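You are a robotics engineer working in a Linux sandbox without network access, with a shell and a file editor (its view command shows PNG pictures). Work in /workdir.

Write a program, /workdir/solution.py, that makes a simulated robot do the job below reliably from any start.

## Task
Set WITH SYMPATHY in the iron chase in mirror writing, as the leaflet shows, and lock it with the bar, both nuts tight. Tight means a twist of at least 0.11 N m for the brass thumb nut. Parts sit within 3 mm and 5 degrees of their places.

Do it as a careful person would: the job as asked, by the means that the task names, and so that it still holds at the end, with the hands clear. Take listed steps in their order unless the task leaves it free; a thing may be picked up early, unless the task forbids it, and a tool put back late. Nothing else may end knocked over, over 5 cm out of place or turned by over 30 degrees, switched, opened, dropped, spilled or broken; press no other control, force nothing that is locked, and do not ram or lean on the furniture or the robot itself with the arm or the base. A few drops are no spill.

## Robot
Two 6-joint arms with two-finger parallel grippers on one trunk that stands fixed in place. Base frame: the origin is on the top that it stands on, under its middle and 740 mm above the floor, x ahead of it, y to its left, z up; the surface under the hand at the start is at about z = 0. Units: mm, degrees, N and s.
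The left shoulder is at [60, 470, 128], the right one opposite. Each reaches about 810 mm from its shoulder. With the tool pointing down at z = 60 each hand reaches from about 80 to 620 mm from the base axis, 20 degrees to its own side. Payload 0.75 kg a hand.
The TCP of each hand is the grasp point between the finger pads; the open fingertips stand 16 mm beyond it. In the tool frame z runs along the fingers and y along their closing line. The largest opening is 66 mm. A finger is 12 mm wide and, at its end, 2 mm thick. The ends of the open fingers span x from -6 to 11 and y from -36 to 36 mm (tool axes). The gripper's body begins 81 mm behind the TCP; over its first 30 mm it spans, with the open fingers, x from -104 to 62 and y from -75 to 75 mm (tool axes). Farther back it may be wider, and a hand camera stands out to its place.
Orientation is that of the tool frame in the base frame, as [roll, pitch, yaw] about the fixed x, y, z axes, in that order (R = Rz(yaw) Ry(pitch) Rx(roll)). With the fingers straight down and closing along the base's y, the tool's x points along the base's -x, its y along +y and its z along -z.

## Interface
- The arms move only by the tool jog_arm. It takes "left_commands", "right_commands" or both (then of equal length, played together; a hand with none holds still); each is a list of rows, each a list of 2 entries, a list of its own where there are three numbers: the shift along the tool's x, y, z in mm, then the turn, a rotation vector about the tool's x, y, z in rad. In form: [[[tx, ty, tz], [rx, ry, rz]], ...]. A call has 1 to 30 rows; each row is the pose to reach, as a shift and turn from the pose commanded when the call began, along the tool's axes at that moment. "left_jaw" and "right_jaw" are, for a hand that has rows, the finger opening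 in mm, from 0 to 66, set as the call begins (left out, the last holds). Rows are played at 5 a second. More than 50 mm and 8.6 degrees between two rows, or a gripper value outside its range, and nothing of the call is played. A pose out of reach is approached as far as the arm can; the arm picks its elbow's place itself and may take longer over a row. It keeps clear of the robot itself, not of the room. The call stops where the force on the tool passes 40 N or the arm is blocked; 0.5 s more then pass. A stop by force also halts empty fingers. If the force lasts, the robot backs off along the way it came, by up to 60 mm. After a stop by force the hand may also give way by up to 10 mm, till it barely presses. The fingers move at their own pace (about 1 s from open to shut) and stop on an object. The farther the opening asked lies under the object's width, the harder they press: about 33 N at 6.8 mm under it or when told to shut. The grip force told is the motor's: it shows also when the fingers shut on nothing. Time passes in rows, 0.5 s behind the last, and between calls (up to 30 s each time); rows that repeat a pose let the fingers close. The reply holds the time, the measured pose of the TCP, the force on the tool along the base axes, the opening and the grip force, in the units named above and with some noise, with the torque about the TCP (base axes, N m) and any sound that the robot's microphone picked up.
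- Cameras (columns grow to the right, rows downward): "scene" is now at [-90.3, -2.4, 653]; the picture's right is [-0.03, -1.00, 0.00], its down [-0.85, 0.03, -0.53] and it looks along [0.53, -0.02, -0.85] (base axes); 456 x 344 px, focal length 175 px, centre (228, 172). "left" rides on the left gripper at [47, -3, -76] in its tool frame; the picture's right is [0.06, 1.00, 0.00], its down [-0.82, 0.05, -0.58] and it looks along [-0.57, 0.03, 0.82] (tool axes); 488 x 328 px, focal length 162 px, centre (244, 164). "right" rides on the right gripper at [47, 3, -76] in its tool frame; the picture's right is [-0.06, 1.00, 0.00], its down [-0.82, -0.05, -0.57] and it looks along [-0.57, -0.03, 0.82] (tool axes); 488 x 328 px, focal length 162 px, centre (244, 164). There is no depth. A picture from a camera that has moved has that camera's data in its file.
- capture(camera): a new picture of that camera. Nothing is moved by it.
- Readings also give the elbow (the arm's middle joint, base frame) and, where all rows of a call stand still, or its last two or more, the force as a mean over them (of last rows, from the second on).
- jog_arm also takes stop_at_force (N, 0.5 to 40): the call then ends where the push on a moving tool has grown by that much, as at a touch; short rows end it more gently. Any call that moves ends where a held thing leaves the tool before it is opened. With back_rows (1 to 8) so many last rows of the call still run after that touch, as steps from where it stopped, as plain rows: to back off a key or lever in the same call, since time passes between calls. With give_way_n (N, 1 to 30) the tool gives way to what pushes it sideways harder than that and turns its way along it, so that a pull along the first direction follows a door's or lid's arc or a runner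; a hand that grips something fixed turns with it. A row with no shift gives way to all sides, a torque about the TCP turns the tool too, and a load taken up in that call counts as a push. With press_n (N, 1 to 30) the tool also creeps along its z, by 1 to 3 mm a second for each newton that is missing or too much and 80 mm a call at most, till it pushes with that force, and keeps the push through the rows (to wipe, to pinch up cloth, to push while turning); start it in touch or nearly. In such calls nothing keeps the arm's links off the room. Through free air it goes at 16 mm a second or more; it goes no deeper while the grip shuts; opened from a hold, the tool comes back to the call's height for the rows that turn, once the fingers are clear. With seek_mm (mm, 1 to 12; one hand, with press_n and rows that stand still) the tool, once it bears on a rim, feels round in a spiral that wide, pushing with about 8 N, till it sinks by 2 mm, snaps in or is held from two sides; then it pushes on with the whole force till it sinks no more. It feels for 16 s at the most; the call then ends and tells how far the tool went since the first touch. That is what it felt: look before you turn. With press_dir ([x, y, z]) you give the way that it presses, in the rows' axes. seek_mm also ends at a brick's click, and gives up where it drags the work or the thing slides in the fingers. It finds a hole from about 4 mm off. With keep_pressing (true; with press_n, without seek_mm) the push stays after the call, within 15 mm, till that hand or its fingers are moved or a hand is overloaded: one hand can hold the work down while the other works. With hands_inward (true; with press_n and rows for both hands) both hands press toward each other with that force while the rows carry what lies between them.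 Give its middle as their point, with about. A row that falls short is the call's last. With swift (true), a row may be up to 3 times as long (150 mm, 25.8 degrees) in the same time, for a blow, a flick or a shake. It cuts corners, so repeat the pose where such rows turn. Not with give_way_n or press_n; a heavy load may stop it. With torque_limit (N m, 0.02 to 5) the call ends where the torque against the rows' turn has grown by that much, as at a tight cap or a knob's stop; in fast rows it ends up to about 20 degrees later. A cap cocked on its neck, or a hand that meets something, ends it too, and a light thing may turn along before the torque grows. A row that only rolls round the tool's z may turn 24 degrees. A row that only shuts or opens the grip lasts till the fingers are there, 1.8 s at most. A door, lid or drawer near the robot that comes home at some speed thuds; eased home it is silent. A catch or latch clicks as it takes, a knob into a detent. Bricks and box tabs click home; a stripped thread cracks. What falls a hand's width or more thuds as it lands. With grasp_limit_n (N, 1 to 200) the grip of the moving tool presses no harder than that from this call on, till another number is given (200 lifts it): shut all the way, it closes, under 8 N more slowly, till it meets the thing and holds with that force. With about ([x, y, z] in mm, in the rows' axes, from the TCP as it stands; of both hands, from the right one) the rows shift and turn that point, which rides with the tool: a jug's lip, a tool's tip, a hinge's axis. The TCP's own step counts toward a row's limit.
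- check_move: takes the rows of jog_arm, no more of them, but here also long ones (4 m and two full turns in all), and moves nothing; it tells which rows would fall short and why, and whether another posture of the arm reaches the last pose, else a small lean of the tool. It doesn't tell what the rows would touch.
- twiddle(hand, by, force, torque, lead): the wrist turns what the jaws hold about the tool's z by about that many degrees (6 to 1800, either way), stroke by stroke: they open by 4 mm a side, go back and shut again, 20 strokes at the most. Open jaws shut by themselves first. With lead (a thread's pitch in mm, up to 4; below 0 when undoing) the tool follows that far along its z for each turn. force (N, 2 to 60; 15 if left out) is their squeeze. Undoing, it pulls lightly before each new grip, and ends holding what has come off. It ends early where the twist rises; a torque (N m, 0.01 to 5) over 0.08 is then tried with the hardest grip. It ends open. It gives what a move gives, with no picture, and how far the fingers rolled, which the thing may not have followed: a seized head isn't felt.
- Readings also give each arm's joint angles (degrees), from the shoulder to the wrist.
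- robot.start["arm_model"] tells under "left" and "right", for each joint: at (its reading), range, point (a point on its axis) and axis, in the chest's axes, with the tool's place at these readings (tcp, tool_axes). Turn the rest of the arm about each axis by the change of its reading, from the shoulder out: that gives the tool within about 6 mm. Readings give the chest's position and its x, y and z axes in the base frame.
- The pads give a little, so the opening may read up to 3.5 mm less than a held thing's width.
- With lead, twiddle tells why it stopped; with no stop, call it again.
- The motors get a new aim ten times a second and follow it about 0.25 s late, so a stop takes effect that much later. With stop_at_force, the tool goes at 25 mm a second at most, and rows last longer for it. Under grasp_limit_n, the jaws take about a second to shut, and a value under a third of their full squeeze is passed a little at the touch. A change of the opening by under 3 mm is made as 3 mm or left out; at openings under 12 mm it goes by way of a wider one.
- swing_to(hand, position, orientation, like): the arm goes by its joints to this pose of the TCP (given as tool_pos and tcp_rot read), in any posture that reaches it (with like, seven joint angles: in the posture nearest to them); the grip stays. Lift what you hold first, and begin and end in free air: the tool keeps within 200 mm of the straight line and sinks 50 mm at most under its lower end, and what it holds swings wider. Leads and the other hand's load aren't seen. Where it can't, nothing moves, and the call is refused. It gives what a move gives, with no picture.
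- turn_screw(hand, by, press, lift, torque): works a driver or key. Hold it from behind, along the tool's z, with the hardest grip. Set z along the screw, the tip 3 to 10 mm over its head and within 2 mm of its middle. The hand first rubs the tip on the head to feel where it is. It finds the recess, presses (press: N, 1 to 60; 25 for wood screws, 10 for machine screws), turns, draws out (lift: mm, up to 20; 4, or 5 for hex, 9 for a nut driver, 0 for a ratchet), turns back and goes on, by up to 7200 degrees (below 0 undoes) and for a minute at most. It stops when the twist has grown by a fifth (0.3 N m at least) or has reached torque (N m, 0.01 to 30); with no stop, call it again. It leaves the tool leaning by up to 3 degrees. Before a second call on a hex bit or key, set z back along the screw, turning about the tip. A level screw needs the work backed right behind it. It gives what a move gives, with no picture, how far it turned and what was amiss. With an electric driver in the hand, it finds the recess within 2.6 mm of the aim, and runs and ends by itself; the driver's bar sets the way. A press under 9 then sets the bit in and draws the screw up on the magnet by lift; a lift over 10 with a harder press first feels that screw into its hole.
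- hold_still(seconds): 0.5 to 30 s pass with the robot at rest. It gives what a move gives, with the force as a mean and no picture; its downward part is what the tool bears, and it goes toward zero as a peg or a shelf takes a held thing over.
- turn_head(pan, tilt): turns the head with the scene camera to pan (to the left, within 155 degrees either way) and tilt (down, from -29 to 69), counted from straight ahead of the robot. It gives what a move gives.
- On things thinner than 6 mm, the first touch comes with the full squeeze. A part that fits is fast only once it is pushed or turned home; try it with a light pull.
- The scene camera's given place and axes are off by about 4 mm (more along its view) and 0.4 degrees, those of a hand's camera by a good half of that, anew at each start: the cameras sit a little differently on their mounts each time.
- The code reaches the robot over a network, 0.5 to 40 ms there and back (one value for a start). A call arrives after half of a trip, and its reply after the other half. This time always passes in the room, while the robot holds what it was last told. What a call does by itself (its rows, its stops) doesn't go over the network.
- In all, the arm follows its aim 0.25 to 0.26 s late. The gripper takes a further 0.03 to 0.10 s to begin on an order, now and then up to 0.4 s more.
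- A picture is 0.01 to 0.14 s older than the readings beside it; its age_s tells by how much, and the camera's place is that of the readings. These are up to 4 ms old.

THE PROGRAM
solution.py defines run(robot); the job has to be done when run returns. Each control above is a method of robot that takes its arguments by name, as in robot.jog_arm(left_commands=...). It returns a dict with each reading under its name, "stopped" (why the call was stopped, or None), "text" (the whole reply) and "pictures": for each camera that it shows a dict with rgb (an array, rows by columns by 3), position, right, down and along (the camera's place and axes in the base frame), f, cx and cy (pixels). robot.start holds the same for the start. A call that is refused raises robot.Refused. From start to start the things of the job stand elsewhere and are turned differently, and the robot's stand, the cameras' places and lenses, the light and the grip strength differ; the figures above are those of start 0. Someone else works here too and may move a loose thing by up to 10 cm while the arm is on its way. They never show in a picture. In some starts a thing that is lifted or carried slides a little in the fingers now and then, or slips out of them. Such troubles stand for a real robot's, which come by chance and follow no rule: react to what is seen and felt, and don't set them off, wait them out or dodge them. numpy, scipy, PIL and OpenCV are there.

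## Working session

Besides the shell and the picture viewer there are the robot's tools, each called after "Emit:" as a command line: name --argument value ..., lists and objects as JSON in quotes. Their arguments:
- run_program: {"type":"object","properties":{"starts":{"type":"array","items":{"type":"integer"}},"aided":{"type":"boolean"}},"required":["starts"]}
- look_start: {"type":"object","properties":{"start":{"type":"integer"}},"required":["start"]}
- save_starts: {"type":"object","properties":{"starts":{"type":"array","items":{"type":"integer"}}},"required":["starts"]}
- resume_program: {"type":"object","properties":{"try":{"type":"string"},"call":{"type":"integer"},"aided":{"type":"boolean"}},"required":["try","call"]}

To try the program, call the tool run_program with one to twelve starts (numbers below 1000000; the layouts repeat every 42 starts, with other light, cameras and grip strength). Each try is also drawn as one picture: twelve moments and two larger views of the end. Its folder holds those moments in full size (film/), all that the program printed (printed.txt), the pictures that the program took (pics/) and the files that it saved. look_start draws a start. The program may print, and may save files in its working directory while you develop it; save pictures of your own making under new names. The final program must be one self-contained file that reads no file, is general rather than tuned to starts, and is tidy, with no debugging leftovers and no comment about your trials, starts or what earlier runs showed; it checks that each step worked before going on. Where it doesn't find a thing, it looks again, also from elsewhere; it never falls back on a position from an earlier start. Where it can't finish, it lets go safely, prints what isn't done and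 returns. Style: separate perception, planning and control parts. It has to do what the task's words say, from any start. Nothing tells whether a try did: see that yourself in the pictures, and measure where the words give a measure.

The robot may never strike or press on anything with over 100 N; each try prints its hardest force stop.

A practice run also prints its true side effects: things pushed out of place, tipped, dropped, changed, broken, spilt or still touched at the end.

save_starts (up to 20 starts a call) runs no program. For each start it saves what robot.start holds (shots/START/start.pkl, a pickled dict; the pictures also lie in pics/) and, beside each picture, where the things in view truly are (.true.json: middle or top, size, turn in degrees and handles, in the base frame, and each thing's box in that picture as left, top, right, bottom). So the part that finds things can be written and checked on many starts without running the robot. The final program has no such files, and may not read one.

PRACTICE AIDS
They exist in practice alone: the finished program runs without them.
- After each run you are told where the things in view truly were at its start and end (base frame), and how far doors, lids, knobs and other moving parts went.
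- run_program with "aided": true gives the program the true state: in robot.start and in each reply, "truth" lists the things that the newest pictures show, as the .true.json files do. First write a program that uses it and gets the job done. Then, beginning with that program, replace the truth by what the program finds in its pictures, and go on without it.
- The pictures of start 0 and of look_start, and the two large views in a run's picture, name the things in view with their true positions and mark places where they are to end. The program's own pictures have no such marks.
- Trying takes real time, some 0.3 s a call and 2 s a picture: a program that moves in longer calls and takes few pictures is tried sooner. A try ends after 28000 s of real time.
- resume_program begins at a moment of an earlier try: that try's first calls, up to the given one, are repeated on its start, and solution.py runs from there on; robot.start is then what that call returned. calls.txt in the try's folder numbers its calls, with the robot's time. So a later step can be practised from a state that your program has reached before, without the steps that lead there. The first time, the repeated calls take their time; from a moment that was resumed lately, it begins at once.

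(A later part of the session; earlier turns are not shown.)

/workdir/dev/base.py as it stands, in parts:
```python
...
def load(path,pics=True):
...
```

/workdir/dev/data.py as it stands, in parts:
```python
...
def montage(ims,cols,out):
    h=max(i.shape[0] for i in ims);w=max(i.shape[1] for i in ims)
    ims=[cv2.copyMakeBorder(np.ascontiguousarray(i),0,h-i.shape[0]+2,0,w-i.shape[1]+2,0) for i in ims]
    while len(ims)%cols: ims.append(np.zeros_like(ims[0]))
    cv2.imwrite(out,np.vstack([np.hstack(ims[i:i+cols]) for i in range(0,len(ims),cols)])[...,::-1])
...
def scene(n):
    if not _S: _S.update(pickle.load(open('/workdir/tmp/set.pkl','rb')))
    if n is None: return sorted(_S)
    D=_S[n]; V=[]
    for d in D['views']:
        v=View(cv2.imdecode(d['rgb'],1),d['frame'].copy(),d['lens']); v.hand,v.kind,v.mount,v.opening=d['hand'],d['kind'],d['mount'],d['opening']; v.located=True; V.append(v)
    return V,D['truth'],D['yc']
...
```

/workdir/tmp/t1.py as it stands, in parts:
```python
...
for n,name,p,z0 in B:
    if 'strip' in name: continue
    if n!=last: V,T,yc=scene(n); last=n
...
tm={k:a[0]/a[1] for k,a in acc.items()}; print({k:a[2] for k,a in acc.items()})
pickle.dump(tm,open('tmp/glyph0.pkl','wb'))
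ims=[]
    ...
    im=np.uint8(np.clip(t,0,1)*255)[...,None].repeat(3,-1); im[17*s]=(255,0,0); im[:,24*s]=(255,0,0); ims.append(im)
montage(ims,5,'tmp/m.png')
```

```bash
cd /workdir; sed -i "s/    if 'strip' in name: continue/    if 'strip' in name or abs(p[4]-29.8)>.6 or abs(p[5]-20.6)>.5: continue/" tmp/t1.py; python3 tmp/t1.py; cat > tmp/t.py <<'E'
import sys; sys.path.insert(0,'dev')
from data import *
tm=pickle.load(open('tmp/glyph0.pkl','rb')); ims=[]; out={}
for k,t in tm.items():
    key=k.split()[-2].upper() if 'letter' in k else '*'
    if key in '*WITHYMA': t=(t+t[:,::-1])/2
    m=np.uint8(t<0.5); m=cv2.morphologyEx(m,cv2.MORPH_OPEN,np.ones((3,3),np.uint8))
    cs,h=cv2.findContours(m,cv2.RETR_CCOMP,cv2.CHAIN_APPROX_NONE)
    cs=[c for c in cs if cv2.contourArea(c)>500 and abs(c[:,0,0].mean()-192)<40]
    im=np.uint8(np.clip(tm[k],0,1)*255)[...,None].repeat(3,-1)
    P=[]
    for c in cs:
        a=cv2.approxPolyDP(c,2.2,True)[:,0]; cv2.polylines(im,[a],True,(255,0,0)); P.append(np.c_[(a[:,0]+.5)/8-24,17-(a[:,1]+.5)/8])
    print(key,[np.round(p,1).tolist() for p in P]); ims.append(im)
montage(ims,5,'tmp/m.png')
E
python3 tmp/t.py
```

```text
{'butterfly block': 7, 'letter i block': 15, 'letter t block': 15, 'letter h block': 24, 'letter s block': 9, 'letter y block': 23, 'letter m block': 20, 'letter a block': 4, 'letter w block': 6, 'letter p block': 1}
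* [[[-19.7, 8.3], [-19.1, 6.1], [-13.7, 1.7], [-12.2, -0.9], [-10.4, -2.7], [-9.2, -6.6], [-7.8, -7.8], [-2.7, -9.4], [2.7, -9.4], [7.8, -7.8], [9.2, -6.6], [10.4, -2.7], [12.2, -0.9], [13.7, 1.7], [15.6, 3.6], [18.4, 5.4], [19.7, 7.3], [19.3, 9.1], [17.1, 10.2], [12.7, 9.9], [8.4, 8.9], [1.8, 5.1], [-2.2, 5.2], [-6.9, 8.3], [-12.7, 9.9], [-17.7, 10.1], [-18.8, 9.6]], [[-23.9, 16.9], [-23.9, -16.9], [23.9, -16.9], [23.9, 16.9]], [[-21.7, 14.8], [-20.4, 15.6], [-16.3, 15.8], [16.3, 15.8], [21.1, 15.3], [22.1, 14.1], [22.3, 12.1], [22.3, -12.4], [21.8, -14.1], [19.8, -15.1], [13.2, -15.3], [-13.2, -15.3], [-19.8, -15.1], [-21.3, -14.6], [-22.3, -12.4], [-22.3, 12.1]]]
I [[[-1.4, 12.3], [-2.6, 11.6], [-2.8, 10.2], [-2.7, -10.9], [-1.7, -12.2], [1.2, -12.3], [2.3, -11.8], [2.8, -9.3], [2.8, 10.2], [2.6, 11.6], [1.9, 12.2]], [[-23.9, 16.9], [-23.9, -16.9], [23.9, -16.9], [23.9, 16.9]], [[-4.7, 15.9], [4.2, 16.1], [6.1, 14.8], [6.7, 13.4], [6.7, -12.2], [6.1, -14.3], [4.7, -15.3], [-4.2, -15.4], [-5.3, -15.1], [-6.6, -13.2], [-6.8, 12.3], [-6.1, 14.8]]]
T [[[-6.9, 12.6], [-8.1, 11.6], [-7.8, 9.2], [-6.8, 8.4], [-3.1, 8.1], [-2.2, 7.1], [-1.9, -10.6], [-1.2, -12.1], [0.9, -12.2], [1.6, -11.8], [1.9, -10.6], [2.2, 7.1], [3.4, 8.2], [7.3, 8.7], [8.1, 9.8], [8.1, 11.6], [7.6, 12.3], [6.1, 12.7]], [[-23.9, 16.9], [-23.9, -16.9], [23.9, -16.9], [23.9, 16.9]], [[-8.6, 14.6], [7.9, 14.8], [9.2, 13.9], [9.7, 12.1], [9.8, -13.4], [8.8, -15.1], [7.8, -15.4], [-7.8, -15.4], [-9.4, -14.4], [-9.8, -13.4], [-9.9, 4.6], [-9.4, 13.4]]]
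H [[[-8.8, 12.1], [-9.4, 11.2], [-9.6, -10.3], [-9.2, -11.9], [-8.3, -12.4], [-6.1, -12.4], [-5.2, -11.9], [-4.7, -3.4], [-4.2, -2.3], [-3.3, -1.9], [1.3, -1.8], [3.8, -2.1], [4.6, -2.9], [5.2, -11.9], [6.1, -12.4], [8.9, -12.2], [9.6, -10.3], [9.3, 11.6], [8.6, 12.2], [5.9, 12.2], [5.3, 11.8], [4.9, 10.7], [4.7, 3.8], [3.9, 2.8], [-2.9, 2.6], [-3.9, 2.8], [-4.7, 3.8], [-4.9, 10.7], [-5.3, 11.8], [-5.9, 12.2]], [[-23.9, 16.9], [-23.9, -16.9], [23.9, -16.9], [23.9, 16.9]], [[-10.3, 14.6], [-9.3, 14.9], [-0.6, 15.2], [9.3, 14.9], [10.9, 13.9], [11.3, 12.8], [11.4, 7.7], [11.3, -13.6], [10.6, -14.9], [9.2, -15.4], [-6.1, -15.6], [-9.8, -15.3], [-10.9, -14.6], [-11.3, -13.6], [-11.4, 7.7], [-11.3, 12.8]]]
S [[[-0.9, 12.1], [-3.6, 11.6], [-4.7, 10.9], [-6.4, 8.3], [-6.6, 6.8], [-5.3, 6.1], [-3.9, 6.1], [-1.7, 8.3], [0.4, 8.6], [2.6, 7.2], [2.8, 4.9], [1.3, 3.2], [-3.2, 1.6], [-6.1, -0.6], [-7.3, -3.3], [-7.6, -6.4], [-6.7, -8.9], [-4.4, -11.4], [-1.4, -12.4], [1.3, -12.4], [3.2, -11.9], [5.4, -10.3], [6.6, -8.6], [6.8, -6.2], [5.7, -5.6], [4.2, -5.6], [2.2, -7.9], [0.2, -8.6], [-1.2, -8.4], [-3.2, -7.2], [-3.6, -6.3], [-3.4, -4.4], [-2.2, -2.9], [3.2, -0.7], [4.9, 0.7], [6.2, 3.1], [6.4, 6.3], [5.8, 8.8], [4.1, 11.1], [1.9, 11.9]], [[-23.9, 16.9], [-23.9, -16.9], [23.9, -16.9], [23.9, 16.9]], [[-8.2, 14.7], [-4.7, 15.2], [7.7, 15.1], [8.7, 14.8], [9.4, 14.1], [10.4, 9.1], [10.2, 1.4], [10.7, -5.1], [10.2, -12.6], [8.7, -15.4], [5.8, -16.2], [-2.6, -16.3], [-7.7, -16.1], [-9.1, -15.3], [-9.6, -13.8], [-9.6, 12.3], [-9.2, 13.7]]]
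Y [[[-7.9, 12.3], [-8.4, 11.9], [-8.2, 10.4], [-2.2, -2.3], [-1.8, -11.8], [-1.1, -12.4], [1.1, -12.4], [1.9, -11.4], [2.2, -2.3], [7.9, 9.8], [8.4, 11.9], [7.4, 12.4], [4.9, 12.2], [4.1, 11.2], [1.2, 5.3], [-0.1, 4.1], [-1.2, 5.3], [-4.3, 11.6], [-5.6, 12.4]], [[-23.9, 16.9], [-23.9, -16.9], [23.9, -16.9], [23.9, 16.9]], [[-9.4, 14.6], [8.2, 14.8], [10.2, 13.9], [10.6, 13.1], [10.8, -12.9], [10.6, -14.1], [9.8, -14.9], [7.7, -15.3], [-7.7, -15.3], [-9.6, -15.1], [-10.4, -14.3], [-10.8, -12.9], [-10.6, 13.1]]]
M [[[-11.4, 11.9], [-11.8, 10.9], [-11.9, -8.8], [-11.6, -11.4], [-10.8, -11.9], [-8.8, -11.9], [-7.9, -11.3], [-7.3, -1.7], [-6.7, 0.3], [-5.4, -1.4], [-1.9, -10.8], [-0.8, -11.9], [0.8, -11.9], [1.7, -11.3], [5.4, -1.4], [6.7, 0.3], [7.3, -1.7], [7.9, -11.3], [8.8, -11.9], [11.3, -11.7], [11.8, -10.7], [11.6, 11.8], [10.3, 12.3], [6.3, 12.2], [5.4, 11.7], [0.9, -1.8], [-0.1, -2.9], [-0.9, -1.8], [-5.4, 11.7], [-6.3, 12.2], [-8.1, 12.3]], [[-23.9, 16.9], [-23.9, -16.9], [23.9, -16.9], [23.9, 16.9]], [[-12.8, 15.2], [-11.9, 15.7], [4.9, 16.1], [11.9, 15.7], [13.4, 14.6], [14.1, 12.9], [14.1, -13.1], [12.9, -14.9], [10.6, -15.4], [-10.6, -15.4], [-12.7, -15.1], [-13.6, -14.3], [-14.1, -13.1], [-14.1, 12.9]]]
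A [[[-1.7, 12.2], [-2.9, 10.9], [-9.7, -11.7], [-8.7, -12.4], [-6.3, -12.3], [-5.4, -11.4], [-4.3, -7.9], [-3.4, -6.7], [1.6, -6.3], [3.2, -6.6], [3.9, -7.2], [5.3, -11.2], [6.1, -12.2], [9.2, -12.3], [9.7, -11.7], [2.9, 10.9], [1.7, 12.2]], [[-0.1, 4.8], [0.9, 3.7], [2.1, -0.1], [2.2, -1.4], [1.6, -1.9], [-0.8, -2.1], [-2.2, -1.4], [-0.9, 3.7]], [[-23.9, 16.9], [-23.9, -16.9], [23.9, -16.9], [23.9, 16.9]], [[-11.1, 14.4], [-9.6, 14.9], [9.6, 14.9], [11.7, 13.8], [12.3, 10.2], [12.2, -11.6], [11.8, -13.8], [10.9, -14.8], [3.8, -15.2], [-9.9, -15.1], [-11.6, -14.2], [-12.2, -11.6], [-12.3, 10.2], [-11.9, 13.3]]]
W [[[-11.9, 11.9], [-12.4, 11.3], [-7.8, -11.7], [-6.9, -12.2], [-4.1, -12.2], [-3.4, -11.8], [-1.4, -4.8], [-0.7, -0.6], [0.1, 0.3], [0.7, -0.6], [1.4, -4.8], [3.4, -11.8], [4.1, -12.2], [7.6, -11.9], [8.3, -10.4], [12.3, 9.8], [12.3, 11.6], [11.3, 12.2], [10.2, 12.2], [8.9, 11.3], [6.4, 1.1], [5.6, 0.1], [4.9, 0.8], [2.2, 11.3], [1.1, 12.2], [-1.7, 11.9], [-2.6, 10.3], [-4.9, 0.8], [-5.8, 0.1], [-6.9, 2.8], [-8.9, 11.3], [-10.2, 12.2]], [[-23.9, 16.9], [-23.9, -16.9], [23.9, -16.9], [23.9, 16.9]], [[-14.1, 14.9], [-10.9, 15.7], [10.9, 15.7], [12.9, 15.4], [14.6, 14.4], [15.2, 12.7], [14.8, 7.7], [15.1, -11.4], [14.7, -13.6], [13.7, -14.8], [-13.1, -15.1], [-14.4, -14.1], [-15.1, -11.4], [-14.8, 7.7], [-15.2, 12.7]]]
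P [[[-23.9, 16.9], [-23.9, -16.9], [23.9, -16.9], [23.9, 16.9], [12.1, 16.9], [11.4, 15.8], [12.3, 10.6], [13.2, 9.8], [13.1, 1.1], [12.1, -0.8], [12.7, -2.3], [12.7, -4.6], [10.3, -12.2], [8.7, -13.7], [7.3, -13.3], [8.3, -10.7], [8.3, -4.8], [8.8, -1.9], [8.3, 1.8], [8.6, 11.2], [8.1, 12.2], [-2.6, 12.4], [-3.9, 12.1], [-6.8, 10.3], [-9.3, 6.2], [-9.7, 6.7], [-9.6, 15.1], [-8.3, 16.9]], [[-9.6, 1.8], [-8.7, 1.7], [-7.3, -1.1], [-4.9, -3.1], [-2.7, -3.8], [1.6, -3.9], [3.6, -4.8], [3.9, -11.9], [4.3, -12.9], [3.8, -13.9], [2.3, -14.3], [-6.7, -14.6], [-9.7, -13.8], [-10.2, -12.2], [-9.9, 0.6]], [[-2.8, 7.6], [-0.9, 8.3], [2.4, 8.2], [3.6, 7.7], [3.9, 6.7], [3.7, 1.4], [3.1, 0.4], [-0.3, 0.4], [-2.8, 1.4], [-3.6, 2.7], [-3.9, 4.7], [-3.7, 6.6]]]
```

View /workdir/tmp/m.png

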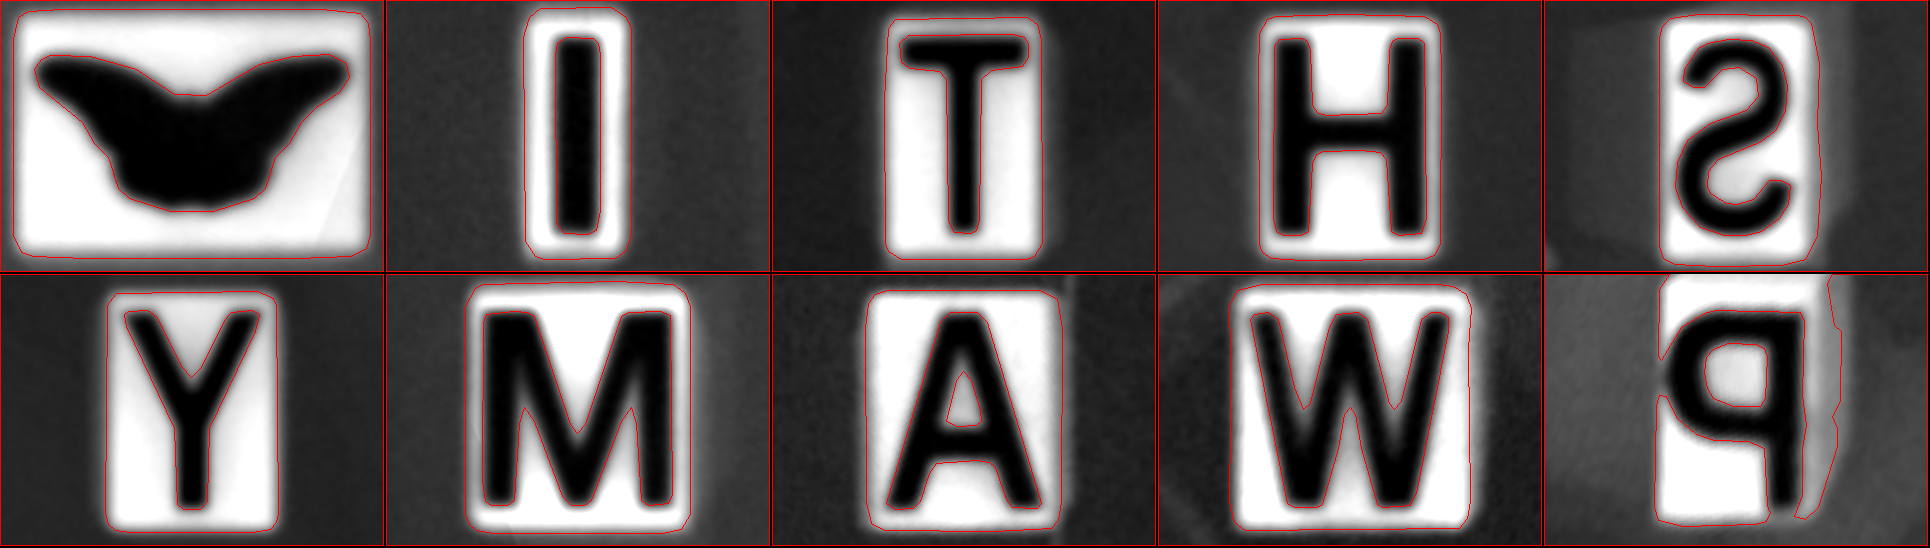

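```bash
cd /workdir; cat > tmp/t.py <<'E'
import sys; sys.path.insert(0,'dev')
from data import *
F=pickle.load(open('tmp/fingers.pkl','rb')); print(type(F),len(F), F[0].keys() if isinstance(F,list) else list(F)[:5])
b=sorted(range(0,len(F),4),key=lambda i:-F[i]['rgb'].mean())[0]
ims=[]
for f in (F[b+3],F[b+1]):
    print(f['opening'],f['hand'],f['mount'][:3,3],f['lens'])
    im=np.uint8(255*(f['rgb']/255.)**.6); im=cv2.resize(im,None,fx=2,fy=2,interpolation=cv2.INTER_CUBIC)
    for k in range(0,488,50): cv2.putText(im,str(k),(2*k,10),0,.35,(255,0,0)); cv2.putText(im,str(k),(0,2*k),0,.35,(255,0,0))
    ims.append(im)
montage(ims,2,'tmp/m.png')
E
python3 tmp/t.py
```

```text
Traceback (most recent call last):
  File "/workdir/tmp/t.py", line 3, in <module>
    F=pickle.load(open('tmp/fingers.pkl','rb')); print(type(F),len(F), F[0].keys() if isinstance(F,list) else list(F)[:5])
                                                                       ^^^^^^^^^
AttributeError: 'tuple' object has no attribute 'keys'
```

View /workdir/tmp/m.png

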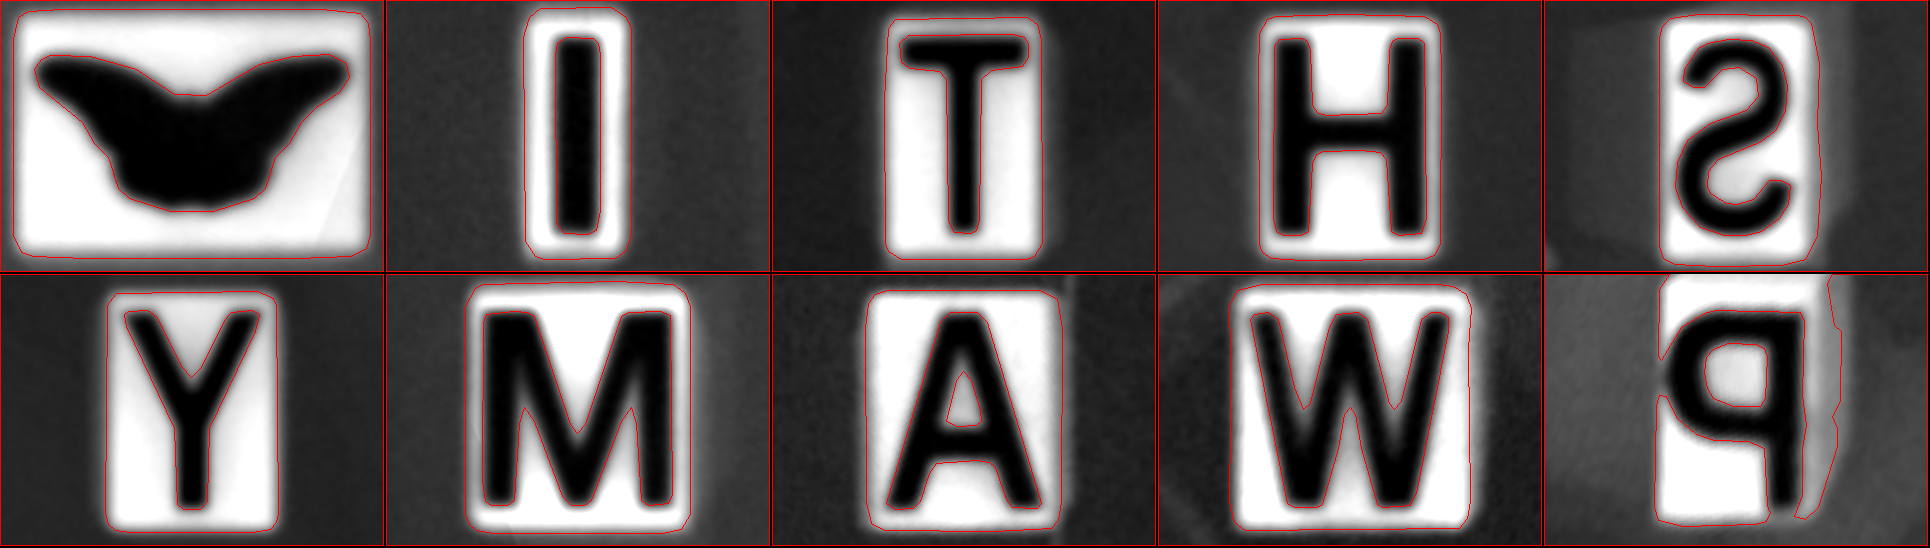

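```bash
cd /workdir; cat > tmp/t.py <<'E'
import sys; sys.path.insert(0,'dev')
from data import *
F=pickle.load(open('tmp/fingers.pkl','rb')); print(len(F),[type(x) for x in F[0]],F[0][0])
G=[]
for f in F:
    d=[x for x in f if isinstance(x,dict)]
    G.append(d[0] if d else f)
print(G[0].keys() if isinstance(G[0],dict) else [getattr(x,'shape',x) for x in G[0]])
E
python3 tmp/t.py
```

```text
88 [<class 'numpy.ndarray'>, <class 'numpy.ndarray'>, <class 'numpy.ndarray'>, <class 'float'>, <class 'str'>] [[[ 46  68  59]
  [ 46  70  57]
  [ 48  72  58]
  ...
  [219 212 204]
  [220 213 205]
  [222 215 205]]

 [[ 49  74  61]
  [ 51  76  63]
  [ 51  74  61]
  ...
  [220 211 206]
  [221 214 206]
  [221 212 204]]

 [[ 47  71  58]
  [ 50  72  59]
  [ 53  74  63]
  ...
  [217 208 203]
  [218 211 203]
  [220 211 203]]

 ...

 [[ 34  34  32]
  [ 34  33  32]
  [ 33  32  30]
  ...
  [ 16  16  15]
  [ 21  18  18]
  [ 51  47  49]]

 [[ 34  33  31]
  [ 33  31  28]
  [ 32  29  29]
  ...
  [ 19  18  17]
  [ 16  15  13]
  [ 23  22  22]]

 [[ 29  30  28]
  [ 34  30  28]
  [ 34  30  30]
  ...
  [ 21  19  18]
  [ 18  17  15]
  [ 17  19  17]]]
[(328, 488, 3), (4, 4), (3,), 24.0, '_start0left']
```

```bash
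cd /workdir; cat > tmp/t.py <<'E'
import sys; sys.path.insert(0,'dev')
from data import *
F=pickle.load(open('tmp/fingers.pkl','rb')); print([f[3] for f in F[:4]])
b=sorted(range(0,len(F),4),key=lambda i:-F[i][0].mean())[0]
ims=[]
for f in (F[b+3],F[b+1]):
    print(f[3],f[4],f[1][:3,3],f[2])
    im=np.uint8(255*(f[0]/255.)**.6); im=cv2.resize(im,None,fx=1.6,fy=1.6,interpolation=cv2.INTER_CUBIC)
    for k in range(0,488,50): cv2.putText(im,str(k),(int(1.6*k),10),0,.35,(255,0,0)); cv2.putText(im,str(k),(0,int(1.6*k)),0,.35,(255,0,0))
    ims.append(im)
montage(ims,2,'tmp/m.png')
E
python3 tmp/t.py
```

```text
[24.0, 15.95, 8.05, 32.85]
32.75 _start9left [ 49.72  -1.31 -77.09] [162.11 244.44 163.57]
15.95 _start9left [ 49.72  -1.31 -77.09] [162.11 244.44 163.57]
```

View /workdir/tmp/m.png

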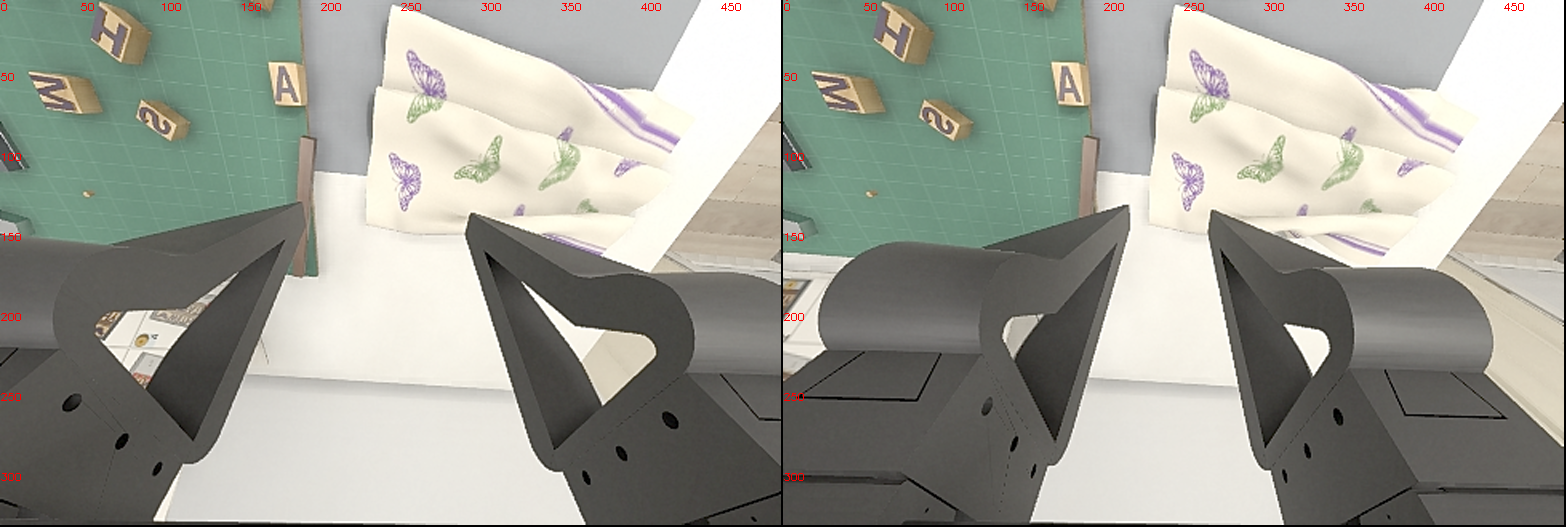

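```bash
cd /workdir; cat > tmp/t.py <<'E'
import sys; sys.path.insert(0,'dev')
from data import *
ims=[]
for n,i in ((13,5),(13,22),(36,3),(7,25),(41,6),(25,9),(38,5),(0,7)):
    V,T,yc=scene(n); v=V[i]
    s=cv2.GaussianBlur(v.rgb.astype(np.float32),(0,0),.8)+2
    a,b=np.log(s[...,0]/s[...,1]),np.log(s[...,2]/s[...,1])
    W=[w for w in V if w.hand==v.hand]; cast=[]
    for w in W:
        g=w.rgb[w.green].astype(float)+2
        if len(g)>3000: cast.append(np.median(np.log(g[:,[0,2]]/g[:,1:2]),0))
    c=np.median(cast,0); print(n,c,np.std(cast,0)); a+=-.42-c[0]; b+=-.21-c[1]
    out=np.zeros(a.shape+(3,),np.uint8)
    warm=np.clip((a-.12*np.minimum(b,0)-.10)/.05,-1,1)
    out[...,0]=127+127*warm; out[...,1]=np.clip(-b*250,0,255)*(warm>0)+60*(a<-.22); out[...,2]=np.clip(b*800,0,255)*(warm>0)
    ims+=[v.rgb[:200][::-1,::-1],out[:200][::-1,::-1]]
montage(ims,4,'tmp/m.png')
E
python3 tmp/t.py
```

```text
13 [-0.47 -0.22] [0.01 0.  ]
13 [-0.39 -0.26] [0. 0.]
36 [-0.43 -0.21] [0.01 0.  ]
7 [-0.48 -0.21] [0.01 0.  ]
41 [-0.44 -0.23] [0. 0.]
25 [-0.49 -0.18] [0.01 0.  ]
38 [-0.46 -0.21] [0.01 0.  ]
0 [-0.41 -0.2 ] [0.01 0.  ]
```

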